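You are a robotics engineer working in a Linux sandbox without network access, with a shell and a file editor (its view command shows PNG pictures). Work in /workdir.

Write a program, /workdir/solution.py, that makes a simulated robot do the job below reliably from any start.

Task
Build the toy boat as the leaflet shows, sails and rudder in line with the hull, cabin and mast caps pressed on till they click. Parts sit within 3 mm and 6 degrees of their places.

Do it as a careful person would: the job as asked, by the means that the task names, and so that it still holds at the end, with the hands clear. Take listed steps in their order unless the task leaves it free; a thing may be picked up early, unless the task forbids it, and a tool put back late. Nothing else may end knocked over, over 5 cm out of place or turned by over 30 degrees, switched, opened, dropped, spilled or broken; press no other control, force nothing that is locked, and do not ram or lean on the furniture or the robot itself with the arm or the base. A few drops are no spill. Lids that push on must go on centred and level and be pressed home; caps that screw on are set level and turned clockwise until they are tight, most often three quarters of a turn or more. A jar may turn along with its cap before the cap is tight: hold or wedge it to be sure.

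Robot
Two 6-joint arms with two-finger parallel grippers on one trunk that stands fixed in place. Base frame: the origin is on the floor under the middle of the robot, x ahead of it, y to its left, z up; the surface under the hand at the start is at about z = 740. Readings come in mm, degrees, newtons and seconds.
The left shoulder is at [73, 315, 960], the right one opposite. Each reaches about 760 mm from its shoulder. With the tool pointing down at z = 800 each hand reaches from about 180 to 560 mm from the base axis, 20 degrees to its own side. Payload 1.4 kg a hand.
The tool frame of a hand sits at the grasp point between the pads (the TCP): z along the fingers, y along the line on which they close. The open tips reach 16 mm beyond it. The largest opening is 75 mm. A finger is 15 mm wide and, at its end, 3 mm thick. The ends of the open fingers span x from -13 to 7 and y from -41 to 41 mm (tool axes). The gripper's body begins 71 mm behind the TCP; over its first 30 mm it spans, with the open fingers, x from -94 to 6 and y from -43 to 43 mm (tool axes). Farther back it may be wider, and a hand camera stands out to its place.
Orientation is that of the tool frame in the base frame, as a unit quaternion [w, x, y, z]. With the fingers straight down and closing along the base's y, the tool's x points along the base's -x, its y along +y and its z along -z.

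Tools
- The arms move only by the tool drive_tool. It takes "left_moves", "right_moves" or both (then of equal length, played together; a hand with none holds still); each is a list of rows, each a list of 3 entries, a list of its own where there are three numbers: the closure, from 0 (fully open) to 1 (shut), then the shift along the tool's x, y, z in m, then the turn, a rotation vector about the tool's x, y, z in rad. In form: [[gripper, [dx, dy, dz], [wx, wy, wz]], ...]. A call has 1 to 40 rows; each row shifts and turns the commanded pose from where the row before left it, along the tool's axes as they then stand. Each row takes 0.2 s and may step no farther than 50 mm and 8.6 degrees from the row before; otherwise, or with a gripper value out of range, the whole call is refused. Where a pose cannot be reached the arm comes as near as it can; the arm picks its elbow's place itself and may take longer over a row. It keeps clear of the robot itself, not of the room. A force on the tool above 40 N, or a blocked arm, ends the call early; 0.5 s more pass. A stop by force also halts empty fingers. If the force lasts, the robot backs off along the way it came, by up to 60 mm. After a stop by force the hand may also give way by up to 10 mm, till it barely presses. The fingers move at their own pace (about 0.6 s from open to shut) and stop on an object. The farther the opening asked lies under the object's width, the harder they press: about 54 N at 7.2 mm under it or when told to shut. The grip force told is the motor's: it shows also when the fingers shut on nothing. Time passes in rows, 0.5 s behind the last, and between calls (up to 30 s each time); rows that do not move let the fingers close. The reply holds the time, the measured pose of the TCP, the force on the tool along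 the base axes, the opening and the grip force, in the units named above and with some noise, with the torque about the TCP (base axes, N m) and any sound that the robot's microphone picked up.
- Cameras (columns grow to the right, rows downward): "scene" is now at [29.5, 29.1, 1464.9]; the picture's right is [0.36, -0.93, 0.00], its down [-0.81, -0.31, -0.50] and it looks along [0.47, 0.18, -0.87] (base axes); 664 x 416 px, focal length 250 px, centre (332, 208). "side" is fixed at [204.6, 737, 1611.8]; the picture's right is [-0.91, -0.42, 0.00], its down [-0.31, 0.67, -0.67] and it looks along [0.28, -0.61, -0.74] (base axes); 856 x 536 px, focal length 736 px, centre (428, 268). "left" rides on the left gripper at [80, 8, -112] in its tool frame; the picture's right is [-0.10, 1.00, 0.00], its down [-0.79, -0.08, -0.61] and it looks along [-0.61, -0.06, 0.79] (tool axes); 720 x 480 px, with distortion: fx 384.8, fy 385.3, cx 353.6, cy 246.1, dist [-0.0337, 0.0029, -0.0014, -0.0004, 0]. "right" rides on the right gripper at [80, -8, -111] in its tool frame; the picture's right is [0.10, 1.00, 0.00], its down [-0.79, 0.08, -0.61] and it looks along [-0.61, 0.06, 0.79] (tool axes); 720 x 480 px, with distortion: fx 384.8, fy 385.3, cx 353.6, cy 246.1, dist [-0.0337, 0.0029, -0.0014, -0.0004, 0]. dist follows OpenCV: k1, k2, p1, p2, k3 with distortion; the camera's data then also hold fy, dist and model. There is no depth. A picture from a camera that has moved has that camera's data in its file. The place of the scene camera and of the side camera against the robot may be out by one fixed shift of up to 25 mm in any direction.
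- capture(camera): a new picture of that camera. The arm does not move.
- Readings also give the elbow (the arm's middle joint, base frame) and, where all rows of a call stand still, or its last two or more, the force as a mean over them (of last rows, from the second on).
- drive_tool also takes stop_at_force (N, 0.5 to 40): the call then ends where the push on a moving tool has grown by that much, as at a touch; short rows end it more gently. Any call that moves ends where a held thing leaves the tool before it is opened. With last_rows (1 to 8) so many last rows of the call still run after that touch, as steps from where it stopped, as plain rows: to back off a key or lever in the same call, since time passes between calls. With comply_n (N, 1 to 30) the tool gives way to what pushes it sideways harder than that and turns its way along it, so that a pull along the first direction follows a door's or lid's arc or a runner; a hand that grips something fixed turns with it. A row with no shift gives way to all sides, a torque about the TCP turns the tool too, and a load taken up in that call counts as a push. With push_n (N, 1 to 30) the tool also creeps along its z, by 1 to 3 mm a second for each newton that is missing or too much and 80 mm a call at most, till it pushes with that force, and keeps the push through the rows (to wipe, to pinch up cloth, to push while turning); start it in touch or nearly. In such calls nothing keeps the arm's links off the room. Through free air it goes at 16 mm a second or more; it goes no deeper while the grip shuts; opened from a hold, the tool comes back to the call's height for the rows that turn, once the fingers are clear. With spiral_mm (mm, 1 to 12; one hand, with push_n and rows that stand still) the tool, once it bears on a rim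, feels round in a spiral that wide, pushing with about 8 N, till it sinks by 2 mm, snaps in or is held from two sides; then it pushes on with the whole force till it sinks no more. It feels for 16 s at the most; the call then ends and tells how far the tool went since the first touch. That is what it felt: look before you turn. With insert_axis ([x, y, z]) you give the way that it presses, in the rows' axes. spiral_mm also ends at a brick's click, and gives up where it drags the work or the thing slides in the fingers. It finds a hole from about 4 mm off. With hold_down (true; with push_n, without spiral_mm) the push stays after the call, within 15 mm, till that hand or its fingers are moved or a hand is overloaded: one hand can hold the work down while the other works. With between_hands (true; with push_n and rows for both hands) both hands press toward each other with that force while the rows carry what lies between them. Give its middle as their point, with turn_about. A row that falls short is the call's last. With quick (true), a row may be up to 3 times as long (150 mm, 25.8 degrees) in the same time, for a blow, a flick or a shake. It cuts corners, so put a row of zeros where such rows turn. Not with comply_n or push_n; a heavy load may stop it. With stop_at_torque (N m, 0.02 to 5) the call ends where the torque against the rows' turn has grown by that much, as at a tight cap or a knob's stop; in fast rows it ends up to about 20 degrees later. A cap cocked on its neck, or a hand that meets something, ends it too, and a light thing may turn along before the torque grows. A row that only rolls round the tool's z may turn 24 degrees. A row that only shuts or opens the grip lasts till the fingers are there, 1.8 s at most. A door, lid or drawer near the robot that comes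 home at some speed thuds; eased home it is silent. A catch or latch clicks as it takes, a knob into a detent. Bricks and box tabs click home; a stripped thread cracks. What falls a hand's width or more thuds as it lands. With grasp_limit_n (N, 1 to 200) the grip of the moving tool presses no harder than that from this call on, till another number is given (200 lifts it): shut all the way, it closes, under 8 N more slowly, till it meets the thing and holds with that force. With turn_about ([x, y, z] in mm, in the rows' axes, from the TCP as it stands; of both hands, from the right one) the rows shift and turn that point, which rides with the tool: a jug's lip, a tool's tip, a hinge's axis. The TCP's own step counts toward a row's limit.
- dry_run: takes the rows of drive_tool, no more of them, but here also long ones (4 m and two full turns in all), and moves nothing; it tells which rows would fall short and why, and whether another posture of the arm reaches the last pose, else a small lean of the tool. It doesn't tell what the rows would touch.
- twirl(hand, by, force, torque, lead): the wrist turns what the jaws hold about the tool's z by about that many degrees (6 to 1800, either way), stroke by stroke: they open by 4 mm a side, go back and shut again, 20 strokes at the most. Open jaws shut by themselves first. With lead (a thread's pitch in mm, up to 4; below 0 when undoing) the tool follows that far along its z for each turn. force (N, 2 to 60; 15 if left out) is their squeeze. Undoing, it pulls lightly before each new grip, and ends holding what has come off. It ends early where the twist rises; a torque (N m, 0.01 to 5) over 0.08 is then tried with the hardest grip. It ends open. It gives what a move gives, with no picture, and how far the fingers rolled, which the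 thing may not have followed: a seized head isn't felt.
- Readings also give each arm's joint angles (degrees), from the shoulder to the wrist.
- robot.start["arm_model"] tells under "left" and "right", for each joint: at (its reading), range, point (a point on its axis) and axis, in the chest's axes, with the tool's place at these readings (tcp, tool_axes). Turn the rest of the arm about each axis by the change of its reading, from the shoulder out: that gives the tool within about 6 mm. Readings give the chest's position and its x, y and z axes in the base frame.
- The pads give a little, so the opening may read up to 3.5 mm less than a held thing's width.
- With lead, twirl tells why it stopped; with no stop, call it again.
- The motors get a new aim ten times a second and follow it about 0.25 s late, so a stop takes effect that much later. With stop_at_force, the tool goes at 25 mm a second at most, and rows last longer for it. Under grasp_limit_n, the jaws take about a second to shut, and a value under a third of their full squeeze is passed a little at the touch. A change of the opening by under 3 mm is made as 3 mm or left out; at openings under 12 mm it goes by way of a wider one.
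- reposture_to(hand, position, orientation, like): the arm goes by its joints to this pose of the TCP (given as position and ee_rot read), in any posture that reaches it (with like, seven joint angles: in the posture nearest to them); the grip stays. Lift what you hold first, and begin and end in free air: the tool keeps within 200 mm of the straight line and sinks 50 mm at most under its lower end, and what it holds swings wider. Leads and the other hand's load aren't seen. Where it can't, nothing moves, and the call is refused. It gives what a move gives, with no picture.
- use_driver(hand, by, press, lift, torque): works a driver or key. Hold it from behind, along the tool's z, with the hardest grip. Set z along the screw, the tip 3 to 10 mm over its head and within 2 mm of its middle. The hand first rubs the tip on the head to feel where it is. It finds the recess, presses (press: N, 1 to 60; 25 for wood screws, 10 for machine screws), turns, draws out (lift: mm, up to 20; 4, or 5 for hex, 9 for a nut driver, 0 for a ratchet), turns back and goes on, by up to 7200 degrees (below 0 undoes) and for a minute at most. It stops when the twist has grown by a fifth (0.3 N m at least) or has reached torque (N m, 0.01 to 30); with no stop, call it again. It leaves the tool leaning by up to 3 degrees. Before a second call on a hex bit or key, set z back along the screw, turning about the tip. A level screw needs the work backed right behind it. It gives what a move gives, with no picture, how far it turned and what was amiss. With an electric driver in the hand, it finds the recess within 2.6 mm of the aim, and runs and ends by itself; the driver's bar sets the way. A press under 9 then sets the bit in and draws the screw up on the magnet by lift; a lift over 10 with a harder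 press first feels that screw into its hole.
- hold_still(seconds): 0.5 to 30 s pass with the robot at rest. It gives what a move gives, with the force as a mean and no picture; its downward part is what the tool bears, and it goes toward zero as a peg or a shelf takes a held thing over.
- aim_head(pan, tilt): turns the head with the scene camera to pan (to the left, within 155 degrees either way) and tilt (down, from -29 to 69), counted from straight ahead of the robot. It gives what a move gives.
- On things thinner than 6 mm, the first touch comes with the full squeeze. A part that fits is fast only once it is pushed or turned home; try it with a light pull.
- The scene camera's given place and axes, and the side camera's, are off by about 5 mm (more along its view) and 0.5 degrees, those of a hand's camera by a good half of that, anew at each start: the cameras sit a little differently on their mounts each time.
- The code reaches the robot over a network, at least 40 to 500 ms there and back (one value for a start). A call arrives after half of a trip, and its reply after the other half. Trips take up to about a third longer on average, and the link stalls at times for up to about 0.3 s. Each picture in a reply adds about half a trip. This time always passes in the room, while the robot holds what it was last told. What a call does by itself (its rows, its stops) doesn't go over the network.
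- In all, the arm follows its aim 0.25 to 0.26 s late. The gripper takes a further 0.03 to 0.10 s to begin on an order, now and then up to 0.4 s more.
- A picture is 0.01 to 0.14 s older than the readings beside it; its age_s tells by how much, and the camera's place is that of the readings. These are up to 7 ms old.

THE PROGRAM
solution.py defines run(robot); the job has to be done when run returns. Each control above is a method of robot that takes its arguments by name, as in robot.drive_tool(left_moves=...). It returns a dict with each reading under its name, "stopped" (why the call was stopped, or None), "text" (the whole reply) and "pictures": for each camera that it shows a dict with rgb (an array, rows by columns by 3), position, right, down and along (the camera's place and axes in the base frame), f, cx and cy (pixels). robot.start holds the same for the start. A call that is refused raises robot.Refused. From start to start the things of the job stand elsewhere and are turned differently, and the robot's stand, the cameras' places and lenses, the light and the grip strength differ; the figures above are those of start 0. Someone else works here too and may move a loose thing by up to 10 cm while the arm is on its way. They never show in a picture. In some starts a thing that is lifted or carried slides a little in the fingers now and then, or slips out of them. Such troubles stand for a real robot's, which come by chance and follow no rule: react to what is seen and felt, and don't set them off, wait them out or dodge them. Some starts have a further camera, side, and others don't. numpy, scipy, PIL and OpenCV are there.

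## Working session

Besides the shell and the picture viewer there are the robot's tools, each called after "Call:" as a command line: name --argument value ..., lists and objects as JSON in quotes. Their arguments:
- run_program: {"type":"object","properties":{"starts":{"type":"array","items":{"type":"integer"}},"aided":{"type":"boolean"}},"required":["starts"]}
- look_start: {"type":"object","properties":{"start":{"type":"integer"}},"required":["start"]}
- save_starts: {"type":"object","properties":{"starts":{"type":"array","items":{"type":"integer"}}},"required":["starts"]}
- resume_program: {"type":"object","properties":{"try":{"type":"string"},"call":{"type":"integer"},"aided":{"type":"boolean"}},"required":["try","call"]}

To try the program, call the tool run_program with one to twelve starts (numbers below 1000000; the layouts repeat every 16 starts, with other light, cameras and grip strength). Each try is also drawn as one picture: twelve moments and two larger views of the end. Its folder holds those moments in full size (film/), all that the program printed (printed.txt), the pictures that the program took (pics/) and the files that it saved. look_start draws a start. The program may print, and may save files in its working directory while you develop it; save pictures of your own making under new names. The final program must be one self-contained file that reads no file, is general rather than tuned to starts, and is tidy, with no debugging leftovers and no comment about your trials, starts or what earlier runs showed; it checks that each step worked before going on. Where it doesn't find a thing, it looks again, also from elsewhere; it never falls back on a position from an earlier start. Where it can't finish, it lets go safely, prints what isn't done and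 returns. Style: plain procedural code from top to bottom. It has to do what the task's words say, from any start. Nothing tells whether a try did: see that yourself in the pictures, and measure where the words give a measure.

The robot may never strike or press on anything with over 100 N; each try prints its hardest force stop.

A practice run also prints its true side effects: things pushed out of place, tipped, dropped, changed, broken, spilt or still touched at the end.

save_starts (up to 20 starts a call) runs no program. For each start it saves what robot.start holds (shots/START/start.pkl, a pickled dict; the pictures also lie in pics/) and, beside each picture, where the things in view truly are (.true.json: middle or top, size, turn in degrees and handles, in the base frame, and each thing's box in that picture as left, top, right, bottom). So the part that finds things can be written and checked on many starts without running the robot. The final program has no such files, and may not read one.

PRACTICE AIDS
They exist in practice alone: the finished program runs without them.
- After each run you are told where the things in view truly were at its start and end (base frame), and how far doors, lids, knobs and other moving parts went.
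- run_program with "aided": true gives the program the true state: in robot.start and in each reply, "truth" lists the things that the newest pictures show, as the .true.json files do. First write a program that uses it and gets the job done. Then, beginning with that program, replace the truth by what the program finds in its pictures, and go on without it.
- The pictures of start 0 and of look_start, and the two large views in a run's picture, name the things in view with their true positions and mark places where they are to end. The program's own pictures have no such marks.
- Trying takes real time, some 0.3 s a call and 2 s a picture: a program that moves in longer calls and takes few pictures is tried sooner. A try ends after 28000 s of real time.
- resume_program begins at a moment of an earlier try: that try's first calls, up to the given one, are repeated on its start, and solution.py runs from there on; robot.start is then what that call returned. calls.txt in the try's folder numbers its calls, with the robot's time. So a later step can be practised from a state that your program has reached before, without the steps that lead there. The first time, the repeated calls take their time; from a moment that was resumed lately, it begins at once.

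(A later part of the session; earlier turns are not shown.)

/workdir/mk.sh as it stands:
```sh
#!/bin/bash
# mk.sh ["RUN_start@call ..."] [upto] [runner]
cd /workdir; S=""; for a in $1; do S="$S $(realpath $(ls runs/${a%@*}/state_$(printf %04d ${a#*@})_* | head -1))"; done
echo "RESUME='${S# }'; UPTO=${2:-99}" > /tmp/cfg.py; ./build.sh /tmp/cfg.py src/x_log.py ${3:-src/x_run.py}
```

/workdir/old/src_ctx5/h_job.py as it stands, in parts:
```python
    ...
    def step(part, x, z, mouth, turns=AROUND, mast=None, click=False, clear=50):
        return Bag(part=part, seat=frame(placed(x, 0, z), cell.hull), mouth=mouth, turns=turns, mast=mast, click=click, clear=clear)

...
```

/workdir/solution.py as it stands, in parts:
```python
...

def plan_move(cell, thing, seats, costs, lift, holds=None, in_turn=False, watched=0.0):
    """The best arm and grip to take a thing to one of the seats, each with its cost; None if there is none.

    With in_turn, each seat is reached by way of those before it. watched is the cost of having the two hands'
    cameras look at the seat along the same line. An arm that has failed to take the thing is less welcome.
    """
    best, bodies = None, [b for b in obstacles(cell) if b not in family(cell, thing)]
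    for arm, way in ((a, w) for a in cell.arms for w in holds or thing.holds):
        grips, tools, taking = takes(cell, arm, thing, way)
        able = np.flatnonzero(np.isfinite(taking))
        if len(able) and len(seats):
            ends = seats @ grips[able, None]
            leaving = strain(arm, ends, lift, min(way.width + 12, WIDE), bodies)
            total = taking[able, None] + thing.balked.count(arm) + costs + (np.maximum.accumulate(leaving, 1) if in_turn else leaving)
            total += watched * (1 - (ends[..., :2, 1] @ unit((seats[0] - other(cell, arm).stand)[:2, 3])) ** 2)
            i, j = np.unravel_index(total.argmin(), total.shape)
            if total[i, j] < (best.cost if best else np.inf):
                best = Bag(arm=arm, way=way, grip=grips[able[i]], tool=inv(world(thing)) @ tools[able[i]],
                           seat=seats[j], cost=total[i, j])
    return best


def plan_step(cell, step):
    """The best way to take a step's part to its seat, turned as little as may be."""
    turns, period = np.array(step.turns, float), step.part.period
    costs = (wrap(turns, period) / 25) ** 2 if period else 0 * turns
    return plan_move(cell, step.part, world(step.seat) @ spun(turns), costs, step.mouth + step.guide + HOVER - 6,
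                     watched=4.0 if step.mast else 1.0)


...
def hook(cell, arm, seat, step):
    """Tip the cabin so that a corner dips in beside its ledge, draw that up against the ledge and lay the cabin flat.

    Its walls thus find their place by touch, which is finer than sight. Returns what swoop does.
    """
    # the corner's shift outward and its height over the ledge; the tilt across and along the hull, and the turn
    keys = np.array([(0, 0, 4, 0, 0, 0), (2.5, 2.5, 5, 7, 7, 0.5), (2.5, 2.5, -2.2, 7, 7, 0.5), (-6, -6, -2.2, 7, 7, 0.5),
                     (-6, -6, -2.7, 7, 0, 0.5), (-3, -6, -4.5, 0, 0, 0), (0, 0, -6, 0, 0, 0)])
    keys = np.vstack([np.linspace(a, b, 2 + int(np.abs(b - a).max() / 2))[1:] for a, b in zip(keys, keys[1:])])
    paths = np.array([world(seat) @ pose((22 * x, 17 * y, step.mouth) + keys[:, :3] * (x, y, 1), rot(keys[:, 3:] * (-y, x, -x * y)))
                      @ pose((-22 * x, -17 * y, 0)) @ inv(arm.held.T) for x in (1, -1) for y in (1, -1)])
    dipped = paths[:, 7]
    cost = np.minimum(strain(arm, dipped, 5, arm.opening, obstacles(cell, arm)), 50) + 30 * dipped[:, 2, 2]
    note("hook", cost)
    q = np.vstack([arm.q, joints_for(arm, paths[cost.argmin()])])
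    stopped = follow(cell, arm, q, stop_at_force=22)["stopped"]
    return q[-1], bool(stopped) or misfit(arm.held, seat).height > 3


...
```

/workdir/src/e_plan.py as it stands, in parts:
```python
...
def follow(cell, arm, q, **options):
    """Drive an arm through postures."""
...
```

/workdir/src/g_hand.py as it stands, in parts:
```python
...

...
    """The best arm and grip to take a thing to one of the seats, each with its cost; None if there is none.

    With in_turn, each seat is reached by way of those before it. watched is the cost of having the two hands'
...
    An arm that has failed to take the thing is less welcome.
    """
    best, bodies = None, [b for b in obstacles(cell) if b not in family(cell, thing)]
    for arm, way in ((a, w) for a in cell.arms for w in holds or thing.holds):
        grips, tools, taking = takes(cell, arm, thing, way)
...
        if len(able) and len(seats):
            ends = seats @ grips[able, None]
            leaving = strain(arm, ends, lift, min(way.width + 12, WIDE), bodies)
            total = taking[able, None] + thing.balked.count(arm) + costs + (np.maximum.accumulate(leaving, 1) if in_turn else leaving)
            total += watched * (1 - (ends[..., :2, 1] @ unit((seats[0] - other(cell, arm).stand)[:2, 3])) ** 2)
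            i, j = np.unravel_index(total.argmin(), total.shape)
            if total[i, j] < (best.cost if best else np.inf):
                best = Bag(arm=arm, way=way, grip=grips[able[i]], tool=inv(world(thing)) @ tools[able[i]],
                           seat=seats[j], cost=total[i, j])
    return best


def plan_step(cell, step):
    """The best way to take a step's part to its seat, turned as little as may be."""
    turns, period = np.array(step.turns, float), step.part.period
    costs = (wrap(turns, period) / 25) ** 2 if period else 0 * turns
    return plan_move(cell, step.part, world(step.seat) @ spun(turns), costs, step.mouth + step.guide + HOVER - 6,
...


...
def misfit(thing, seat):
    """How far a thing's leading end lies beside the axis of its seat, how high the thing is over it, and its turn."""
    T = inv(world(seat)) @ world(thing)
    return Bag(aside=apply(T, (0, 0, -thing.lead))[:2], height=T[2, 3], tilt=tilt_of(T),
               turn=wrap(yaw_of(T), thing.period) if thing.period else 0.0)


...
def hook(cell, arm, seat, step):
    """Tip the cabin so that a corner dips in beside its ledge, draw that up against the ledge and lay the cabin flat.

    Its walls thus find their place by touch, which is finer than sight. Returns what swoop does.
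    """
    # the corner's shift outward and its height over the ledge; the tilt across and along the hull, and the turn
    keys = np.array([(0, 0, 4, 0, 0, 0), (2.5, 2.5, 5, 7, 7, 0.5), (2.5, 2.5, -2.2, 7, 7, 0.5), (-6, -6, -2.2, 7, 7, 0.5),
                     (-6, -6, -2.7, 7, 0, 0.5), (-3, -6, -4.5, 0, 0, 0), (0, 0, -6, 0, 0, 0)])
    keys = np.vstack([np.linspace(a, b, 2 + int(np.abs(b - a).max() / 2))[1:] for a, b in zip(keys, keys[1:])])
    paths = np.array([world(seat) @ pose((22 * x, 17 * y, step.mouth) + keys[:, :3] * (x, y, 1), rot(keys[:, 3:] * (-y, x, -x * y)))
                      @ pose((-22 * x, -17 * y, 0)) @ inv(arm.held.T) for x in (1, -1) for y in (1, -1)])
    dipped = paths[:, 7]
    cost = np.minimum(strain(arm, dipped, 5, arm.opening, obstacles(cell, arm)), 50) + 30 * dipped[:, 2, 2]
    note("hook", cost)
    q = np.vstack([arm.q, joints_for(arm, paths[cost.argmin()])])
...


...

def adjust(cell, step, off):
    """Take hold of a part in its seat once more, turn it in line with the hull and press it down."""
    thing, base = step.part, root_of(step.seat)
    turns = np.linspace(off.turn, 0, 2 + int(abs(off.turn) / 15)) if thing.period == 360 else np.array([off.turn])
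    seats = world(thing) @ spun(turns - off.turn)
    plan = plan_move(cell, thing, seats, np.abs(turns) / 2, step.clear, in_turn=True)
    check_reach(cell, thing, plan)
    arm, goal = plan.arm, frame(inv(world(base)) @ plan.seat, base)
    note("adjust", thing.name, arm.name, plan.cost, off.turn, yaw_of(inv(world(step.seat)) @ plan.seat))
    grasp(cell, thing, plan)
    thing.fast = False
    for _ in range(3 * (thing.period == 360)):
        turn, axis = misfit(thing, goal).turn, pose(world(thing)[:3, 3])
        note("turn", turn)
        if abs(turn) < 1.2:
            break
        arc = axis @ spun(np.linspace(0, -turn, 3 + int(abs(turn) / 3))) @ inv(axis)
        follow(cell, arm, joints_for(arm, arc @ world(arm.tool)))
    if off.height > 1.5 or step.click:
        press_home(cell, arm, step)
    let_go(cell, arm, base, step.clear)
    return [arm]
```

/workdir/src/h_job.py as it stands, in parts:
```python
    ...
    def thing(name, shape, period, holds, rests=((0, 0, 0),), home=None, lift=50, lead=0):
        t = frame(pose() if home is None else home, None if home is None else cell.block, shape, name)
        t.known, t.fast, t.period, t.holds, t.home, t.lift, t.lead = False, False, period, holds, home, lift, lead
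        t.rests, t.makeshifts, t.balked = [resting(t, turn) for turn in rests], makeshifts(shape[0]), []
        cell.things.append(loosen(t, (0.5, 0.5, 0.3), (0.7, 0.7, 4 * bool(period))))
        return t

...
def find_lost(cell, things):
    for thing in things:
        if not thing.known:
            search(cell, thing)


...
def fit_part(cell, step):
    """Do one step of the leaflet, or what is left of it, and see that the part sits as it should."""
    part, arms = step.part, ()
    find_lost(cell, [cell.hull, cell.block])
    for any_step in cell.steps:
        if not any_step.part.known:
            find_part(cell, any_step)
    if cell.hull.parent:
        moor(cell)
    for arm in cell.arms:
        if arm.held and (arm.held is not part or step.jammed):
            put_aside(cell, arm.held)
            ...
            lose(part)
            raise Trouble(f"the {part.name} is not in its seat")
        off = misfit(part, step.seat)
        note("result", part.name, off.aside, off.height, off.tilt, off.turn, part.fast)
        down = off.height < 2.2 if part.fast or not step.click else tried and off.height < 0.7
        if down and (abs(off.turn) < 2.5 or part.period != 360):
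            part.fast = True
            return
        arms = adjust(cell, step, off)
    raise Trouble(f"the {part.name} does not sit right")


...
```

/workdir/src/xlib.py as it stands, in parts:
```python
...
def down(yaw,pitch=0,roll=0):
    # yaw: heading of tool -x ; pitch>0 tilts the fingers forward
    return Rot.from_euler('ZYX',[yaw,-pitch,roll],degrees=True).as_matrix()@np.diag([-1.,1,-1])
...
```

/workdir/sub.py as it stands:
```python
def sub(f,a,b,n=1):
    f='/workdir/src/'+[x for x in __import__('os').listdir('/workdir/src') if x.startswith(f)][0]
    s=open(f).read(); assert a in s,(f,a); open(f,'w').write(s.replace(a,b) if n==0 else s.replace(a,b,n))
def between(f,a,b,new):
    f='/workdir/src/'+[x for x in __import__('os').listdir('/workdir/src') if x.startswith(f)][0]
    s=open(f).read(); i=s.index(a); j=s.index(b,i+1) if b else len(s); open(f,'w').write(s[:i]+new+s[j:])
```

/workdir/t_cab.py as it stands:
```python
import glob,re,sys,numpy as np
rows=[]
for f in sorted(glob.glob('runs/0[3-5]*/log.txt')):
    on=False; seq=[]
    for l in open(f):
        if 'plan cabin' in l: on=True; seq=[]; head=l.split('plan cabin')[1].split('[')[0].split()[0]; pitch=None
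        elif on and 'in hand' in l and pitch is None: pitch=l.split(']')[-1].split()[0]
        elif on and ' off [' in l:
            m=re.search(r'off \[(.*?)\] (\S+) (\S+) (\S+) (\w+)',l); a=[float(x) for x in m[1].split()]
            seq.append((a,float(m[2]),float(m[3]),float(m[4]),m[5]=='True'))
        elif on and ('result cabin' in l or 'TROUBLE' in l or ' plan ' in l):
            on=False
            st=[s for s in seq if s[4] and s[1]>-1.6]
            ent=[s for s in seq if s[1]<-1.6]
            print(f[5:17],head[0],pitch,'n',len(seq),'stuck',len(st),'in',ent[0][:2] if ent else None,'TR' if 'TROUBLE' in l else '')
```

```bash
cd /workdir && python - <<'E'
from sub import *
sub('g_','''    stopped = follow(cell, arm, q, stop_at_force=22)["stopped"]
    return q[-1], bool(stopped) or misfit(arm.held, seat).height > 3
''','''    stopped = follow(cell, arm, q, stop_at_force=32)["stopped"]
    return arm.q if stopped else q[-1], misfit(arm.held, seat).height > 3
''')
sub('g_','''def plan_move(cell, thing, seats, costs, lift, holds=None, in_turn=False, watched=0.0):''','''def plan_move(cell, thing, seats, costs, lift, holds=None, in_turn=False, watched=0.0, steepest=180):''')
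sub('g_','''    cameras look at the seat along the same line. An arm that has failed to take the thing is less welcome.
''','''    cameras look at the seat along the same line, and steepest limits how far the fingers lean against the thing.
    An arm that has failed to take the thing is less welcome.
''')
sub('g_','''        able = np.flatnonzero(np.isfinite(taking))
        if len(able) and len(seats):''','''        able = np.flatnonzero(np.isfinite(taking) & (-grips[:, 2, 2] >= np.cos(np.radians(steepest))))
        if len(able) and len(seats):''')
sub('g_','''                     watched=4.0 if step.mast else 1.0)''','''                     watched=4.0 if step.mast else 1.0, steepest=40 if step.part is cell.cabin else 180)''')
E
for r in 497 508 511 496; do echo == $r; grep "adjust\| turn \|result.*sail\|result rudder\|TROUBLE\|at grip.*sail\|plan .*sail" runs/053_start$r/log.txt | cut -c1-120; done
```

```text
== 497
[246 416] result rudder [0. 0.] 0.3 1.2 -0.2 False
[378 617] plan red sail left 1.9 [  6.8 -27.4  27.4] -75.3 [ 0.  0. 94.]
[389 628] at grip red sail [ 2.6 -0.9  2.7  0.1  0.  -0.1]
[430 707] result red sail [-0.6 -0.4] 0.9 2.9 15.7 False
[430 707] adjust red sail left 1.1 15.7 -0.0
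[440 717] at grip red sail [-0.1 -0.  -0.2  0.2 -0.1 -0. ]
[441 719] turn 14.5
[442 722] turn 0.5
[445 726] result red sail [-1. -0.] 0.8 3.2 -6.5 False
[445 726] adjust red sail left 1.1 -6.5 0.0
[452 732] at grip red sail [ 0.1  0.3  1.3 -0.1  0.1 -0.1]
[453 734] turn -6.0
[454 737] turn -0.7
[457 741] result red sail [-0.9  0. ] 1.0 3.1 -6.0 False
[457 742] adjust red sail right 1.1 -6.0 0.0
[467 754] at grip red sail [-2.  -1.  -1.  -0.1 -0.1 -0.2]
[468 755] turn -4.9
[469 758] turn -0.4
[472 762] result red sail [-0.5  0.8] 1.0 1.6 4.0 False
[472 762] adjust red sail right 1.0 4.0 0.0
[479 769] at grip red sail [-0.3 -0.9  0.7  0.2  0.5  0.1]
[480 770] turn 3.9
[481 773] turn 0.5
[484 778] result red sail [-0.6  0.3] 1.3 1.7 -2.1 False
[484 778] plan white sail left 1.8 [  6.8 -27.4  27.4] -75.5 [ 0.  0. 94.]
[494 789] at grip white sail [-0.2 -0.4  0.2  0.  -0.1  0. ]
[539 888] result white sail [-0.3  0.7] 0.1 2.2 17.0 False
[539 888] adjust white sail left 1.1 17.0 0.0
[549 899] at grip white sail [-0.1  1.   0.3 -0.  -0.2  0.1]
[550 901] turn 15.9
[551 905] turn 0.7
[554 910] result white sail [-0.6  0.6] 1.0 2.9 -9.2 False
[554 910] adjust white sail left 1.2 -9.2 0.0
[561 917] at grip white sail [-0.5 -0.4  0.6 -0.1 -0.3  0.3]
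[562 919] turn -9.8
[563 923] turn -0.1
[566 928] result white sail [-0.8  0.7] 1.4 3.2 -5.9 False
[566 928] adjust white sail left 1.2 -5.9 0.0
[574 935] at grip white sail [-0.6 -0.1 -0.3  0.2 -0.2  0. ]
[575 937] turn -6.5
[576 940] turn 0.1
[579 945] result white sail [-0.8  0.2] 1.4 3.7 -5.8 False
[579 945] adjust white sail left 1.2 -5.8 0.0
[586 952] at grip white sail [ 1.9  0.2  1.1 -0.  -0.1  0.3]
[587 953] turn -6.8
[588 956] turn -0.2
[591 960] result white sail [-0.6  0.7] 1.3 3.5 -8.5 False
[591 960] adjust white sail left 1.1 -8.5 -0.0
[599 967] at grip white sail [ 0.1 -0.7  0.  -0.  -0.   0.2]
[600 969] turn -8.8
[601 972] turn -0.5
[603 974] TROUBLE the white sail does not sit right
[607 978] result white sail [-0.9  0.2] 1.1 2.7 -8.2 False
[607 978] adjust white sail left 1.1 -8.2 -0.0
[614 984] at grip white sail [-0.6 -0.6  1.   0.1  0.1  0.1]
[615 986] turn -8.6
[616 989] turn -0.4
[619 993] result white sail [-0.6  0.5] 1.6 3.0 1.9 False
[673 1081] TROUBLE the mast cap has been moved
[676 1084] TROUBLE the mast cap has been moved
== 508
[285 497] result rudder [0.1 0.1] 0.1 0.3 -0.2 False
[403 693] plan red sail left 12.3 [ 36.9  -9.2 148. ] -165.6 [ 0.  0. 94.]
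[412 704] at grip red sail [ 0.2  0.7  0.1 -0.3  0.3 -0.1]
[457 796] result red sail [0.  0.7] 0.2 2.7 -75.1 False
[457 797] adjust red sail right 1.1 -75.1 0.0
[466 809] at grip red sail [-0.2  0.3 -0.4  0.2  0.1  0.1]
[467 811] turn -75.5
[468 824] turn -0.5
[475 834] result red sail [-0.9  0.7] 0.4 2.6 -0.0 False
[475 834] plan white sail left 2.5 [  4.9 -19.6  27.7] -75.4 [ 0.  0. 94.]
[484 845] at grip white sail [-1.5 -0.5  1.6  0.1 -0.4  0.1]
[533 963] result white sail [-0.1  0. ] 0.4 2.5 16.3 False
[533 963] adjust white sail left 1.0 16.3 -0.0
[542 973] at grip white sail [ 0.2  0.   0.5  0.  -0.1  0.2]
[543 975] turn 15.3
[544 980] turn 0.9
[547 985] result white sail [-0.6 -0.3] 0.5 2.5 -4.5 False
[547 985] adjust white sail left 1.1 -4.5 -0.0
[555 993] at grip white sail [ 0.   0.6 -0.3 -0.1 -0.1  0.5]
[556 994] turn -5.7
[557 997] turn -0.2
[560 1002] result white sail [-0.7  0.3] 0.8 2.5 0.7 False
== 511
[238 409] result rudder [0.1 0.1] 0.2 0.7 0.1 False
[359 583] plan red sail left 5.0 [ 10.3 -41.1  26.7] -90.4 [ 0.  0. 94.]
[368 592] at grip red sail [-0.1  0.2 -0.6  0.2  0.2 -0.2]
[425 705] result red sail [-0.8 -0.7] -0.1 2.3 -0.1 False
[425 705] plan white sail left 2.1 [  6.8 -27.4  27.4] -75.3 [ 0.  0. 94.]
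[434 717] at grip white sail [-0.3 -0.5  0.9  0.3 -0.  -0.2]
[475 817] result white sail [-0.1 -0.2] 0.3 2.3 17.1 False
[475 817] adjust white sail left 1.1 17.1 -0.0
[485 829] at grip white sail [-0.5  0.  -1.  -0.1 -0.3  0.2]
[486 831] turn 16.3
[487 836] turn 0.7
[494 847] result white sail [-0.2 -0.1] 1.6 3.2 -4.6 False
[494 847] adjust white sail left 1.1 -4.6 0.0
[501 854] at grip white sail [ 1.2  0.7  1.6  0.   0.  -0.1]
[502 856] turn -5.0
[503 859] turn -0.6
[513 882] result white sail [-0.8  0.2] 1.1 3.6 1.2 False
== 496
[181 335] result rudder [ 0.2 -0.2] 0.4 1.1 -0.3 False
[291 521] plan red sail left 2.3 [  6.8 -27.4  27.4] -90.1 [ 0.  0. 94.]
[301 532] at grip red sail [ 0.2 -0.5 -0.9 -0.  -0.2  0.1]
[341 612] result red sail [-0.6  0. ] 0.4 2.4 16.9 False
[341 613] adjust red sail right 1.1 16.9 -0.0
[351 624] at grip red sail [ 0.6 -0.5  0.5 -0.1 -0.   0.2]
[352 626] turn 16.5
[353 631] turn 0.3
[356 636] result red sail [-0.8  0.4] 0.8 2.1 1.5 False
[356 636] plan white sail left 2.4 [  6.8 -27.4  27.4] -90.2 [ 0.  0. 94.]
[368 649] at grip white sail [ 0.2 -0.4  0.8 -0.1  0.1  0.1]
[416 759] result white sail [-0.5 -0.6] 0.5 2.9 16.7 False
[416 759] adjust white sail left 1.1 16.7 0.0
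[427 771] at grip white sail [-0.2  0.1  0.9  0.  -0.2  0.2]
[428 772] turn 15.0
[429 777] turn 0.6
[432 781] result white sail [-0.9 -0.8] 1.4 3.5 1.7 False
```

```bash
cd /workdir && python - <<'E'
from sub import *
sub('g_','''def adjust(cell, step, off):
    """Take hold of a part in its seat once more, turn it in line with the hull and press it down."""''','''def adjust(cell, step, off, aim):
    """Take hold of a part in its seat once more, turn it to this angle with the hull and press it down."""''')
sub('g_','np.linspace(off.turn, 0, 2 + int(abs(off.turn) / 15))','np.linspace(off.turn, aim, 2 + int(abs(off.turn) / 15))')
sub('g_','seats, np.abs(turns) / 2, step.clear','seats, np.abs(turns - aim) / 2, step.clear')
sub('h_','''    part, arms = step.part, ()
    find_lost(cell, [cell.hull, cell.block])''','''    part, arms, aim = step.part, (), 0.0
    find_lost(cell, [cell.hull, cell.block])''')
sub('h_','''        arms = adjust(cell, step, off)
''','''        if tried and abs(off.turn) < 12:  # a tube rolls a little between the fingers, much the same each time
            aim -= 0.6 * off.turn
        arms = adjust(cell, step, off, aim)
''')
E
./mk.sh
```

```text
(no output)
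```

Call:
run_program --starts '[522,513,515,519,520,524,512,526,521,514,517,538]' --aided true

```text
start 522: the program ran to its end; ended at 1006 s after 595 calls; force stops 0; side effects: none; picture: runs/058_start522/film.png
truly, at the start (base frame, mm): boat hull middle [410.0, 215.0, 773.0], turned 28.0 degrees; ballast weight middle [610.0, 259.0, 756.0], turned 40.0 degrees; life ring middle [608.0, 53.0, 747.0], turned 141.0 degrees; rudder middle [545.0, 462.0, 769.0], turned 119.0 degrees; mast middle [401.0, 517.0, 827.0], turned -61.0 degrees; white sail middle [455.0, 522.0, 831.0], turned -61.0 degrees; mast middle [430.0, 465.0, 827.0], turned -61.0 degrees; red sail middle [499.0, 546.0, 831.0], turned -61.0 degrees; boat cabin middle [647.0, -60.0, 751.0], turned -38.0 degrees; mast cap middle [428.0, 42.0, 750.0], turned -128.0 degrees; mast cap middle [446.0, -28.0, 750.0], turned 62.0 degrees; rigging block middle [464.0, 501.0, 777.0], turned -61.0 degrees
truly, at the end (base frame, mm): boat hull middle [309.0, 63.0, 773.0], turned -91.0 degrees; ballast weight middle [309.0, 42.0, 779.0], turned -21.0 degrees; life ring middle [310.0, 144.0, 788.0], turned 109.0 degrees; rudder middle [311.0, 208.0, 771.0], turned -91.0 degrees; mast middle [310.0, 100.0, 855.0], turned -123.0 degrees; white sail middle [310.0, 142.0, 858.0], turned -90.0 degrees; mast middle [306.0, -10.0, 855.0], turned -143.0 degrees; red sail middle [307.0, 32.0, 858.0], turned -91.0 degrees; boat cabin middle [308.0, 43.0, 791.0], turned 89.0 degrees; mast cap middle [305.0, -6.0, 930.0], turned -84.0 degrees; mast cap middle [310.0, 103.0, 930.0], turned 108.0 degrees; rigging block middle [465.0, 501.0, 777.0], turned -61.0 degrees
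TROUBLE 108 the cabin is not where it was
DONE 14 595

start 513: the program ran to its end; ended at 1078 s after 713 calls; force stops 0; side effects: none; picture: runs/058_start513/film.png
truly, at the start (base frame, mm): boat hull middle [453.0, 103.0, 773.0], turned -12.0 degrees; ballast weight middle [683.0, -97.0, 756.0], turned 103.0 degrees; life ring middle [528.0, -118.0, 747.0], turned 29.0 degrees; rudder middle [544.0, 262.0, 769.0], turned 89.0 degrees; mast middle [447.0, 382.0, 827.0], turned -91.0 degrees; white sail middle [496.0, 359.0, 831.0], turned -91.0 degrees; mast middle [445.0, 322.0, 827.0], turned -91.0 degrees; red sail middle [546.0, 358.0, 831.0], turned -91.0 degrees; boat cabin middle [640.0, -33.0, 751.0], turned -69.0 degrees; mast cap middle [540.0, -27.0, 750.0], turned 151.0 degrees; mast cap middle [654.0, -364.0, 750.0], turned -161.0 degrees; rigging block middle [493.0, 336.0, 777.0], turned -91.0 degrees
truly, at the end (base frame, mm): boat hull middle [311.0, 60.0, 773.0], turned -90.0 degrees; ballast weight middle [312.0, 40.0, 779.0], turned 146.0 degrees; life ring middle [312.0, 143.0, 788.0], turned 73.0 degrees; rudder middle [312.0, 205.0, 771.0], turned -90.0 degrees; mast middle [311.0, 97.0, 855.0], turned -111.0 degrees; white sail middle [310.0, 139.0, 858.0], turned -88.0 degrees; mast middle [310.0, -13.0, 855.0], turned -143.0 degrees; red sail middle [311.0, 29.0, 858.0], turned -91.0 degrees; boat cabin middle [311.0, 40.0, 791.0], turned 90.0 degrees; mast cap middle [309.0, -9.0, 930.0], turned 152.0 degrees; mast cap middle [311.0, 100.0, 930.0], turned -100.0 degrees; rigging block middle [493.0, 336.0, 777.0], turned -91.0 degrees
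TROUBLE 582 the white sail does not sit right
DONE 14 713

start 515: the program ran to its end; ended at 914 s after 684 calls; force stops 0; side effects: none; picture: runs/058_start515/film.png
truly, at the start (base frame, mm): boat hull middle [440.0, 220.0, 773.0], turned 38.0 degrees; ballast weight middle [493.0, -80.0, 756.0], turned -23.0 degrees; life ring middle [379.0, -58.0, 747.0], turned 117.0 degrees; rudder middle [441.0, 410.0, 769.0], turned 56.0 degrees; mast middle [425.0, 563.0, 827.0], turned -124.0 degrees; white sail middle [454.0, 517.0, 831.0], turned -124.0 degrees; mast middle [391.0, 514.0, 827.0], turned -124.0 degrees; red sail middle [495.0, 489.0, 831.0], turned -124.0 degrees; boat cabin middle [589.0, 9.0, 751.0], turned 115.0 degrees; mast cap middle [421.0, -201.0, 750.0], turned -138.0 degrees; mast cap middle [609.0, -132.0, 750.0], turned -158.0 degrees; rigging block middle [439.0, 500.0, 777.0], turned -124.0 degrees
truly, at the end (base frame, mm): boat hull middle [308.0, 42.0, 773.0], turned -106.0 degrees; ballast weight middle [303.0, 23.0, 779.0], turned 6.0 degrees; life ring middle [331.0, 121.0, 788.0], turned 86.0 degrees; rudder middle [348.0, 181.0, 771.0], turned -106.0 degrees; mast middle [318.0, 78.0, 855.0], turned 158.0 degrees; white sail middle [329.0, 119.0, 858.0], turned -105.0 degrees; mast middle [289.0, -27.0, 855.0], turned 157.0 degrees; red sail middle [302.0, 12.0, 858.0], turned -108.0 degrees; boat cabin middle [302.0, 23.0, 791.0], turned 75.0 degrees; mast cap middle [320.0, 81.0, 930.0], turned -142.0 degrees; mast cap middle [291.0, -25.0, 930.0], turned 121.0 degrees; rigging block middle [439.0, 500.0, 777.0], turned -124.0 degrees
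TROUBLE 546 the mast cap has come down beside its seat
TROUBLE 556 the mast cap has swung in the fingers
TROUBLE 567 the mast cap has swung in the fingers
TROUBLE 577 the mast cap has swung in the fingers
DONE 14 684

start 519: the program ran to its end; ended at 892 s after 576 calls; force stops 0; side effects: none; picture: runs/058_start519/film.png
truly, at the start (base frame, mm): boat hull middle [387.0, -274.0, 773.0], turned -144.0 degrees; ballast weight middle [531.0, 88.0, 756.0], turned 38.0 degrees; life ring middle [565.0, -8.0, 747.0], turned 125.0 degrees; rudder middle [456.0, 222.0, 769.0], turned 57.0 degrees; mast middle [435.0, 375.0, 827.0], turned -123.0 degrees; white sail middle [465.0, 329.0, 831.0], turned -123.0 degrees; mast middle [403.0, 324.0, 827.0], turned -123.0 degrees; red sail middle [508.0, 302.0, 831.0], turned -123.0 degrees; boat cabin middle [682.0, -317.0, 751.0], turned -3.0 degrees; mast cap middle [468.0, -9.0, 750.0], turned 170.0 degrees; mast cap middle [647.0, -80.0, 750.0], turned 160.0 degrees; rigging block middle [451.0, 311.0, 777.0], turned -123.0 degrees
truly, at the end (base frame, mm): boat hull middle [311.0, 16.0, 773.0], turned -105.0 degrees; ballast weight middle [306.0, -3.0, 779.0], turned -38.0 degrees; life ring middle [333.0, 96.0, 788.0], turned 156.0 degrees; rudder middle [349.0, 156.0, 771.0], turned -105.0 degrees; mast middle [321.0, 52.0, 855.0], turned 160.0 degrees; white sail middle [332.0, 93.0, 858.0], turned -104.0 degrees; mast middle [292.0, -53.0, 855.0], turned -158.0 degrees; red sail middle [302.0, -13.0, 858.0], turned -105.0 degrees; boat cabin middle [306.0, -3.0, 791.0], turned 75.0 degrees; mast cap middle [323.0, 55.0, 930.0], turned 155.0 degrees; mast cap middle [291.0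, -50.0, 930.0], turned 174.0 degrees; rigging block middle [451.0, 311.0, 777.0], turned -123.0 degrees
DONE 14 576

start 520: the program ran to its end; ended at 912 s after 631 calls; force stops 0; side effects: none; picture: runs/058_start520/film.png
truly, at the start (base frame, mm): boat hull middle [609.0, 38.0, 773.0], turned 100.0 degrees; ballast weight middle [488.0, 8.0, 756.0], turned -76.0 degrees; life ring middle [465.0, 207.0, 747.0], turned -139.0 degrees; rudder middle [594.0, 337.0, 769.0], turned 130.0 degrees; mast middle [441.0, 364.0, 827.0], turned -50.0 degrees; white sail middle [494.0, 379.0, 831.0], turned -50.0 degrees; mast middle [480.0, 318.0, 827.0], turned -50.0 degrees; red sail middle [533.0, 411.0, 831.0], turned -50.0 degrees; boat cabin middle [401.0, -224.0, 751.0], turned 29.0 degrees; mast cap middle [543.0, -323.0, 750.0], turned 79.0 degrees; mast cap middle [435.0, 64.0, 750.0], turned 177.0 degrees; rigging block middle [507.0, 360.0, 777.0], turned -50.0 degrees
truly, at the end (base frame, mm): boat hull middle [304.0, 35.0, 773.0], turned -105.0 degrees; ballast weight middle [299.0, 17.0, 779.0], turned -45.0 degrees; life ring middle [326.0, 113.0, 788.0], turned 133.0 degrees; rudder middle [343.0, 175.0, 771.0], turned -105.0 degrees; mast middle [315.0, 71.0, 855.0], turned -112.0 degrees; white sail middle [327.0, 111.0, 858.0], turned -107.0 degrees; mast middle [285.0, -35.0, 855.0], turned -138.0 degrees; red sail middle [295.0, 6.0, 858.0], turned -104.0 degrees; boat cabin middle [299.0, 16.0, 791.0], turned 75.0 degrees; mast cap middle [316.0, 74.0, 930.0], turned 137.0 degrees; mast cap middle [286.0, -32.0, 930.0], turned 146.0 degrees; rigging block middle [507.0, 359.0, 777.0], turned -50.0 degrees
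TROUBLE 500 the white sail does not sit right
DONE 14 631

start 524: the program ran to its end; ended at 1010 s after 646 calls; force stops 0; side effects: none; picture: runs/058_start524/film.png
truly, at the start (base frame, mm): boat hull middle [554.0, 78.0, 773.0], turned 92.0 degrees; ballast weight middle [410.0, -69.0, 756.0], turned 2.0 degrees; life ring middle [400.0, 87.0, 747.0], turned -67.0 degrees; rudder middle [478.0, 321.0, 769.0], turned 72.0 degrees; mast middle [420.0, 464.0, 827.0], turned -108.0 degrees; white sail middle [461.0, 427.0, 831.0], turned -108.0 degrees; mast middle [402.0, 407.0, 827.0], turned -108.0 degrees; red sail middle [508.0, 412.0, 831.0], turned -108.0 degrees; boat cabin middle [614.0, -275.0, 751.0], turned 131.0 degrees; mast cap middle [449.0, -169.0, 750.0], turned -116.0 degrees; mast cap middle [467.0, 10.0, 750.0], turned 167.0 degrees; rigging block middle [451.0, 406.0, 777.0], turned -108.0 degrees
truly, at the end (base frame, mm): boat hull middle [313.0, 36.0, 773.0], turned -104.0 degrees; ballast weight middle [308.0, 16.0, 779.0], turned -62.0 degrees; life ring middle [332.0, 115.0, 788.0], turned -144.0 degrees; rudder middle [348.0, 177.0, 771.0], turned -104.0 degrees; mast middle [321.0, 72.0, 855.0], turned 171.0 degrees; white sail middle [330.0, 113.0, 858.0], turned -103.0 degrees; mast middle [295.0, -34.0, 855.0], turned -134.0 degrees; red sail middle [307.0, 6.0, 858.0], turned -107.0 degrees; boat cabin middle [308.0, 17.0, 791.0], turned -104.0 degrees; mast cap middle [322.0, 75.0, 930.0], turned -88.0 degrees; mast cap middle [296.0, -31.0, 930.0], turned 139.0 degrees; rigging block middle [451.0, 406.0, 777.0], turned -108.0 degrees
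TROUBLE 115 the ballast is not where it was
DONE 14 646

start 512: the program ran to its end; ended at 670 s after 561 calls; force stops 0; side effects: none; picture: runs/058_start512/film.png
truly, at the start (base frame, mm): boat hull middle [385.0, 117.0, 773.0], turned 167.0 degrees; ballast weight middle [454.0, -84.0, 756.0], turned 90.0 degrees; life ring middle [613.0, 61.0, 747.0], turned 44.0 degrees; rudder middle [566.0, 375.0, 769.0], turned 119.0 degrees; mast middle [422.0, 430.0, 827.0], turned -61.0 degrees; white sail middle [476.0, 434.0, 831.0], turned -61.0 degrees; mast middle [451.0, 377.0, 827.0], turned -61.0 degrees; red sail middle [520.0, 459.0, 831.0], turned -61.0 degrees; boat cabin middle [354.0, -118.0, 751.0], turned 179.0 degrees; mast cap middle [582.0, 170.0, 750.0], turned -165.0 degrees; mast cap middle [636.0, 4.0, 750.0], turned -10.0 degrees; rigging block middle [485.0, 413.0, 777.0], turned -61.0 degrees
truly, at the end (base frame, mm): boat hull middle [312.0, 76.0, 773.0], turned -106.0 degrees; ballast weight middle [307.0, 58.0, 779.0], turned 146.0 degrees; life ring middle [334.0, 155.0, 788.0], turned 15.0 degrees; rudder middle [352.0, 215.0, 771.0], turned -105.0 degrees; mast middle [322.0, 113.0, 855.0], turned -128.0 degrees; white sail middle [331.0, 153.0, 858.0], turned -103.0 degrees; mast middle [293.0, 6.0, 855.0], turned -142.0 degrees; red sail middle [303.0, 47.0, 858.0], turned -103.0 degrees; boat cabin middle [307.0, 57.0, 791.0], turned -106.0 degrees; mast cap middle [295.0, 9.0, 930.0], turned 164.0 degrees; mast cap middle [322.0, 116.0, 930.0], turned 20.0 degrees; rigging block middle [485.0, 414.0, 777.0], turned -61.0 degrees
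DONE 14 561

start 526: the program ran to its end; ended at 743 s after 617 calls; force stops 0; side effects: none; picture: runs/058_start526/film.png
truly, at the start (base frame, mm): boat hull middle [531.0, 83.0, 773.0], turned -177.0 degrees; ballast weight middle [312.0, -247.0, 756.0], turned 102.0 degrees; life ring middle [645.0, -45.0, 747.0], turned -90.0 degrees; rudder middle [444.0, 225.0, 769.0], turned 71.0 degrees; mast middle [387.0, 369.0, 827.0], turned -109.0 degrees; white sail middle [428.0, 331.0, 831.0], turned -109.0 degrees; mast middle [368.0, 312.0, 827.0], turned -109.0 degrees; red sail middle [475.0, 315.0, 831.0], turned -109.0 degrees; boat cabin middle [569.0, -193.0, 751.0], turned 97.0 degrees; mast cap middle [565.0, -284.0, 750.0], turned -19.0 degrees; mast cap middle [507.0, -414.0, 750.0], turned -151.0 degrees; rigging block middle [418.0, 311.0, 777.0], turned -109.0 degrees
truly, at the end (base frame, mm): boat hull middle [330.0, -2.0, 773.0], turned -121.0 degrees; ballast weight middle [321.0, -19.0, 779.0], turned 53.0 degrees; life ring middle [372.0, 70.0, 788.0], turned -59.0 degrees; rudder middle [405.0, 123.0, 771.0], turned -121.0 degrees; mast middle [349.0, 30.0, 855.0], turned 159.0 degrees; white sail middle [370.0, 67.0, 858.0], turned -120.0 degrees; mast middle [294.0, -64.0, 855.0], turned 112.0 degrees; red sail middle [315.0, -28.0, 858.0], turned -120.0 degrees; boat cabin middle [320.0, -19.0, 791.0], turned 59.0 degrees; mast cap middle [297.0, -62.0, 930.0], turned 9.0 degrees; mast cap middle [351.0, 33.0, 930.0], turned -94.0 degrees; rigging block middle [418.0, 311.0, 777.0], turned -109.0 degrees
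DONE 14 617

start 521: the program ran to its end; ended at 866 s after 670 calls; force stops 0; side effects: none; picture: runs/058_start521/film.png
truly, at the start (base frame, mm): boat hull middle [532.0, -50.0, 773.0], turned -91.0 degrees; ballast weight middle [416.0, 111.0, 756.0], turned -176.0 degrees; life ring middle [584.0, -238.0, 747.0], turned -174.0 degrees; rudder middle [404.0, 186.0, 769.0], turned 57.0 degrees; mast middle [384.0, 340.0, 827.0], turned -123.0 degrees; white sail middle [414.0, 294.0, 831.0], turned -123.0 degrees; mast middle [351.0, 289.0, 827.0], turned -123.0 degrees; red sail middle [456.0, 266.0, 831.0], turned -123.0 degrees; boat cabin middle [501.0, -297.0, 751.0], turned -170.0 degrees; mast cap middle [670.0, 18.0, 750.0], turned -179.0 degrees; mast cap middle [315.0, 50.0, 750.0], turned 161.0 degrees; rigging block middle [399.0, 276.0, 777.0], turned -123.0 degrees
truly, at the end (base frame, mm): boat hull middle [314.0, 2.0, 773.0], turned -75.0 degrees; ballast weight middle [321.0, -17.0, 779.0], turned 170.0 degrees; life ring middle [293.0, 82.0, 788.0], turned 36.0 degrees; rudder middle [276.0, 142.0, 771.0], turned -76.0 degrees; mast middle [305.0, 39.0, 855.0], turned -174.0 degrees; white sail middle [295.0, 79.0, 858.0], turned -76.0 degrees; mast middle [334.0, -68.0, 855.0], turned -136.0 degrees; red sail middle [322.0, -27.0, 858.0], turned -74.0 degrees; boat cabin middle [320.0, -17.0, 791.0], turned -75.0 degrees; mast cap middle [304.0, 42.0, 930.0], turned 178.0 degrees; mast cap middle [333.0, -65.0, 930.0], turned -5.0 degrees; rigging block middle [399.0, 276.0, 777.0], turned -123.0 degrees
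TROUBLE 66 the hull slipped from the fingers
TROUBLE 420 the white sail slipped from the fingers
DONE 14 670

start 514: the program ran to its end; ended at 555 s after 456 calls; force stops 0; side effects: none; picture: runs/058_start514/film.png
truly, at the start (base frame, mm): boat hull middle [530.0, 24.0, 773.0], turned 146.0 degrees; ballast weight middle [323.0, -77.0, 756.0], turned -56.0 degrees; life ring middle [311.0, -247.0, 747.0], turned -121.0 degrees; rudder middle [547.0, 207.0, 769.0], turned 58.0 degrees; mast middle [524.0, 360.0, 827.0], turned -122.0 degrees; white sail middle [555.0, 315.0, 831.0], turned -122.0 degrees; mast middle [492.0, 309.0, 827.0], turned -122.0 degrees; red sail middle [597.0, 288.0, 831.0], turned -122.0 degrees; boat cabin middle [506.0, -249.0, 751.0], turned 126.0 degrees; mast cap middle [566.0, -255.0, 750.0], turned 94.0 degrees; mast cap middle [516.0, -131.0, 750.0], turned 157.0 degrees; rigging block middle [540.0, 297.0, 777.0], turned -122.0 degrees
truly, at the end (base frame, mm): boat hull middle [264.0, 105.0, 773.0], turned -77.0 degrees; ballast weight middle [269.0, 85.0, 779.0], turned -72.0 degrees; life ring middle [311.0, -247.0, 747.0], turned -121.0 degrees; rudder middle [233.0, 247.0, 771.0], turned -96.0 degrees; mast middle [524.0, 360.0, 827.0], turned -122.0 degrees; white sail middle [555.0, 315.0, 831.0], turned -122.0 degrees; mast middle [492.0, 309.0, 827.0], turned -122.0 degrees; red sail middle [597.0, 288.0, 831.0], turned -122.0 degrees; boat cabin middle [268.0, 86.0, 791.0], turned -76.0 degrees; mast cap middle [566.0, -255.0, 750.0], turned 94.0 degrees; mast cap middle [516.0, -131.0, 750.0], turned 157.0 degrees
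TROUBLE 72 the hull has been moved
TROUBLE 242 the rudder does not sit right
TROUBLE 296 the rudder does not sit right
TROUBLE 356 the rudder does not sit right
TROUBLE 421 the rudder does not sit right
TROUBLE 426 the rudder is out of reach
TROUBLE 430 the rudder is out of reach
TROUBLE 434 the rudder is out of reach
TROUBLE 438 the rudder is out of reach
TROUBLE 442 the rudder is out of reach
TROUBLE 446 the rudder is out of reach
TROUBLE 450 the rudder is out of reach
TROUBLE 454 the rudder is out of reach
FAILED rudder the rudder is out of reach

start 517: the program ran to its end; ended at 710 s after 520 calls; force stops 0; side effects: none; picture: runs/058_start517/film.png
truly, at the start (base frame, mm): boat hull middle [500.0, -79.0, 773.0], turned -104.0 degrees; ballast weight middle [525.0, -286.0, 756.0], turned 121.0 degrees; life ring middle [647.0, -373.0, 747.0], turned 67.0 degrees; rudder middle [454.0, 167.0, 769.0], turned 60.0 degrees; mast middle [425.0, 318.0, 827.0], turned -120.0 degrees; white sail middle [458.0, 274.0, 831.0], turned -120.0 degrees; mast middle [396.0, 266.0, 827.0], turned -120.0 degrees; red sail middle [501.0, 250.0, 831.0], turned -120.0 degrees; boat cabin middle [398.0, -352.0, 751.0], turned -164.0 degrees; mast cap middle [580.0, -366.0, 750.0], turned -134.0 degrees; mast cap middle [664.0, 2.0, 750.0], turned -27.0 degrees; rigging block middle [445.0, 256.0, 777.0], turned -120.0 degrees
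truly, at the end (base frame, mm): boat hull middle [309.0, 1.0, 773.0], turned -75.0 degrees; ballast weight middle [314.0, -17.0, 779.0], turned -150.0 degrees; life ring middle [288.0, 81.0, 788.0], turned 158.0 degrees; rudder middle [271.0, 141.0, 771.0], turned -75.0 degrees; mast middle [299.0, 37.0, 855.0], turned -133.0 degrees; white sail middle [288.0, 78.0, 858.0], turned -75.0 degrees; mast middle [328.0, -69.0, 855.0], turned -149.0 degrees; red sail middle [317.0, -28.0, 858.0], turned -75.0 degrees; boat cabin middle [314.0, -18.0, 791.0], turned -75.0 degrees; mast cap middle [298.0, 40.0, 930.0], turned -75.0 degrees; mast cap middle [327.0, -66.0, 930.0], turned -51.0 degrees
DONE 14 520

start 538: the program ran to its end; ended at 1005 s after 749 calls; force stops 0; side effects: none; picture: runs/058_start538/film.png
truly, at the start (base frame, mm): boat hull middle [410.0, 215.0, 773.0], turned 28.0 degrees; ballast weight middle [610.0, 259.0, 756.0], turned 40.0 degrees; life ring middle [608.0, 53.0, 747.0], turned 141.0 degrees; rudder middle [545.0, 462.0, 769.0], turned 119.0 degrees; mast middle [401.0, 517.0, 827.0], turned -61.0 degrees; white sail middle [455.0, 522.0, 831.0], turned -61.0 degrees; mast middle [430.0, 465.0, 827.0], turned -61.0 degrees; red sail middle [499.0, 546.0, 831.0], turned -61.0 degrees; boat cabin middle [647.0, -60.0, 751.0], turned -38.0 degrees; mast cap middle [428.0, 42.0, 750.0], turned -128.0 degrees; mast cap middle [446.0, -28.0, 750.0], turned 62.0 degrees; rigging block middle [464.0, 501.0, 777.0], turned -61.0 degrees
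truly, at the end (base frame, mm): boat hull middle [307.0, 61.0, 773.0], turned -91.0 degrees; ballast weight middle [306.0, 41.0, 779.0], turned -17.0 degrees; life ring middle [309.0, 142.0, 788.0], turned 104.0 degrees; rudder middle [309.0, 206.0, 771.0], turned -91.0 degrees; mast middle [308.0, 98.0, 855.0], turned -128.0 degrees; white sail middle [308.0, 140.0, 858.0], turned -89.0 degrees; mast middle [306.0, -12.0, 855.0], turned -159.0 degrees; red sail middle [310.0, 30.0, 858.0], turned -94.0 degrees; boat cabin middle [306.0, 41.0, 791.0], turned 89.0 degrees; mast cap middle [308.0, -8.0, 930.0], turned -176.0 degrees; mast cap middle [310.0, 102.0, 930.0], turned 122.0 degrees; rigging block middle [464.0, 501.0, 777.0], turned -61.0 degrees
TROUBLE 339 the red sail slipped from the fingers
TROUBLE 521 the red sail does not sit right
DONE 14 749
```

```bash
cd /workdir && python t_cab.py | grep ^058; for r in 513 520 538; do echo == $r; grep "adjust\| turn \|result.*sail\|TROUBLE" runs/058_start$r/log.txt | cut -c1-100; done
```

```text
058_start512 r 10.6 n 3 stuck 0 in ([0.1, 0.2], -4.1) 
058_start513 r 20.5 n 10 stuck 2 in ([-0.3, 0.3], -4.1) 
058_start514 r 28.3 n 4 stuck 0 in ([-0.3, -0.1], -4.0) 
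058_start515 l 35.0 n 6 stuck 0 in ([-0.2, -0.4], -4.4) 
058_start517 r 10.8 n 3 stuck 0 in ([0.0, -0.4], -4.5) 
058_start519 r 35.5 n 4 stuck 0 in ([0.2, -0.1], -4.4) 
058_start520 r 20.8 n 3 stuck 0 in ([0.2, 0.1], -4.4) 
058_start521 r 20.5 n 3 stuck 0 in ([0.2, -0.3], -4.1) 
058_start522 r 35.4 n 5 stuck 0 in ([0.4, 0.5], -2.4) 
058_start524 r 27.8 n 3 stuck 0 in ([-0.2, -0.2], -4.2) 
058_start526 r 20.8 n 4 stuck 0 in ([0.2, 0.0], -4.3) 
058_start538 r 20.5 n 3 stuck 0 in ([0.1, 0.2], -4.0) 
== 513
[459 782] result red sail [-0.8 -0.1] 0.6 2.2 16.2 False
[459 782] adjust red sail left 1.1 16.2 -0.0
[469 792] turn 15.5
[470 796] turn 0.4
[473 800] result red sail [-1.   0.2] 0.7 2.3 1.0 False
[518 887] result white sail [-0.2  0.2] 0.2 2.3 17.0 False
[518 887] adjust white sail left 1.1 17.0 -0.0
[528 897] turn 16.0
[529 901] turn 0.5
[532 905] result white sail [-0.8  0.4] 0.6 2.3 -6.0 False
[532 905] adjust white sail left 1.1 -6.0 3.6
[541 912] turn -11.0
[542 915] turn -0.3
[545 919] result white sail [-0.8  0.1] 0.5 2.2 -3.5 False
[545 919] adjust white sail left 1.1 -3.5 5.7
[554 927] turn -10.1
[555 930] turn -0.5
[558 934] result white sail [-0.9 -0.1] 1.5 3.2 7.1 False
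[558 934] adjust white sail left 1.0 7.1 1.4
[566 941] turn 5.5
[567 944] turn 0.6
[570 948] result white sail [-0.9 -0.1] 0.7 2.8 -4.3 False
[570 948] adjust white sail left 1.0 -4.3 4.0
[579 955] turn -9.4
[580 959] turn -0.4
[582 961] TROUBLE the white sail does not sit right
[586 964] result white sail [-0.9 -0.4] 0.8 3.2 5.0 False
[586 965] adjust white sail left 1.0 5.0 -0.0
[594 973] turn 5.5
[595 976] turn 0.4
[598 981] result white sail [-0.8 -0.2] 1.5 3.3 2.5 False
== 520
[351 648] result red sail [-0.6 -0.2] 0.7 2.6 15.4 False
[351 649] adjust red sail right 1.1 15.4 -0.0
[361 661] turn 15.3
[362 664] turn 0.3
[365 671] result red sail [-1.  -0.5] 0.4 2.3 5.0 False
[365 672] adjust red sail right 1.1 5.0 -3.0
[374 681] turn 7.9
[375 684] turn 0.7
[378 690] result red sail [-1.1 -0.4] 0.2 2.1 2.2 False
[435 785] result white sail [-0.6  0. ] 0.2 2.5 16.6 False
[435 785] adjust white sail left 1.1 16.6 0.0
[445 797] turn 15.5
[446 802] turn 0.4
[449 806] result white sail [-0.9 -0.3] 0.6 2.6 -3.8 False
[449 806] adjust white sail left 1.1 -3.8 2.3
[458 815] turn -6.6
[459 818] turn -0.9
[462 823] result white sail [-1. -0.] 1.3 3.5 3.7 False
[462 823] adjust white sail left 1.2 3.7 0.1
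[471 831] turn 2.7
[472 833] turn 0.6
[475 836] result white sail [-1.   0.5] 1.1 3.5 -6.9 False
[475 837] adjust white sail left 1.3 -6.9 4.2
[484 845] turn -12.1
[485 849] turn -0.5
[488 854] result white sail [-0.8  0.2] 0.8 3.3 5.4 False
[488 855] adjust white sail left 1.2 5.4 1.0
[497 863] turn 3.2
[498 865] turn 0.8
[500 868] TROUBLE the white sail does not sit right
[504 872] result white sail [-0.8 -0.2] 1.2 2.9 -5.1 False
[504 872] adjust white sail left 1.1 -5.1 -0.0
[512 880] turn -6.5
[513 884] turn -0.4
[516 888] result white sail [-0.9  0.4] 1.7 3.5 1.3 False
== 538
[339 575] TROUBLE the red sail slipped from the fingers
[455 737] result red sail [-0.5 -0.4] 0.2 2.9 73.7 False
[455 737] adjust red sail left 1.3 73.7 -0.0
[467 749] turn 74.2
[468 760] turn 0.8
[471 763] result red sail [-1.1  0.2] -0.3 1.8 6.1 False
[471 764] adjust red sail right 1.1 6.1 -3.6
[482 776] turn 11.4
[483 779] turn 0.3
[486 784] result red sail [-1.3 -0.6] 0.4 1.8 -6.0 False
[486 784] adjust red sail right 1.1 -6.0 -0.0
[495 792] turn -5.5
[496 794] turn -0.8
[499 798] result red sail [-1.2  0.4] 0.5 2.0 4.5 False
[499 798] adjust red sail right 1.1 4.5 -2.7
[508 806] turn 7.3
[509 809] turn 0.6
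[512 814] result red sail [-1.4 -0.3] 0.7 2.1 -4.0 False
[512 814] adjust red sail right 1.1 -4.0 -0.3
[518 820] turn -3.9
[519 823] turn -0.5
[521 824] TROUBLE the red sail does not sit right
[525 828] result red sail [-1.1  0.2] 0.8 1.9 -4.2 False
[525 828] adjust red sail right 1.1 -4.2 -0.0
[533 836] turn -4.2
[534 839] turn -0.7
[537 843] result red sail [-1.2  0.2] 0.8 2.1 -2.3 False
[597 938] result white sail [-0.4  0. ] 0.0 2.0 16.3 False
[597 938] adjust white sail left 1.1 16.3 -0.0
[607 947] turn 15.5
[608 951] turn 0.2
[611 955] result white sail [-0.9  0.4] 1.2 2.7 2.7 False
[611 955] adjust white sail left 1.1 2.7 -1.6
[620 962] turn 4.1
[621 965] turn 0.3
[624 968] result white sail [-0.9  0.3] 0.7 2.7 -7.1 False
[624 968] adjust white sail left 1.2 -7.1 2.6
[632 975] turn -10.6
[633 979] turn -0.6
[636 983] result white sail [-1.   0.6] 0.7 3.1 2.4 False
```

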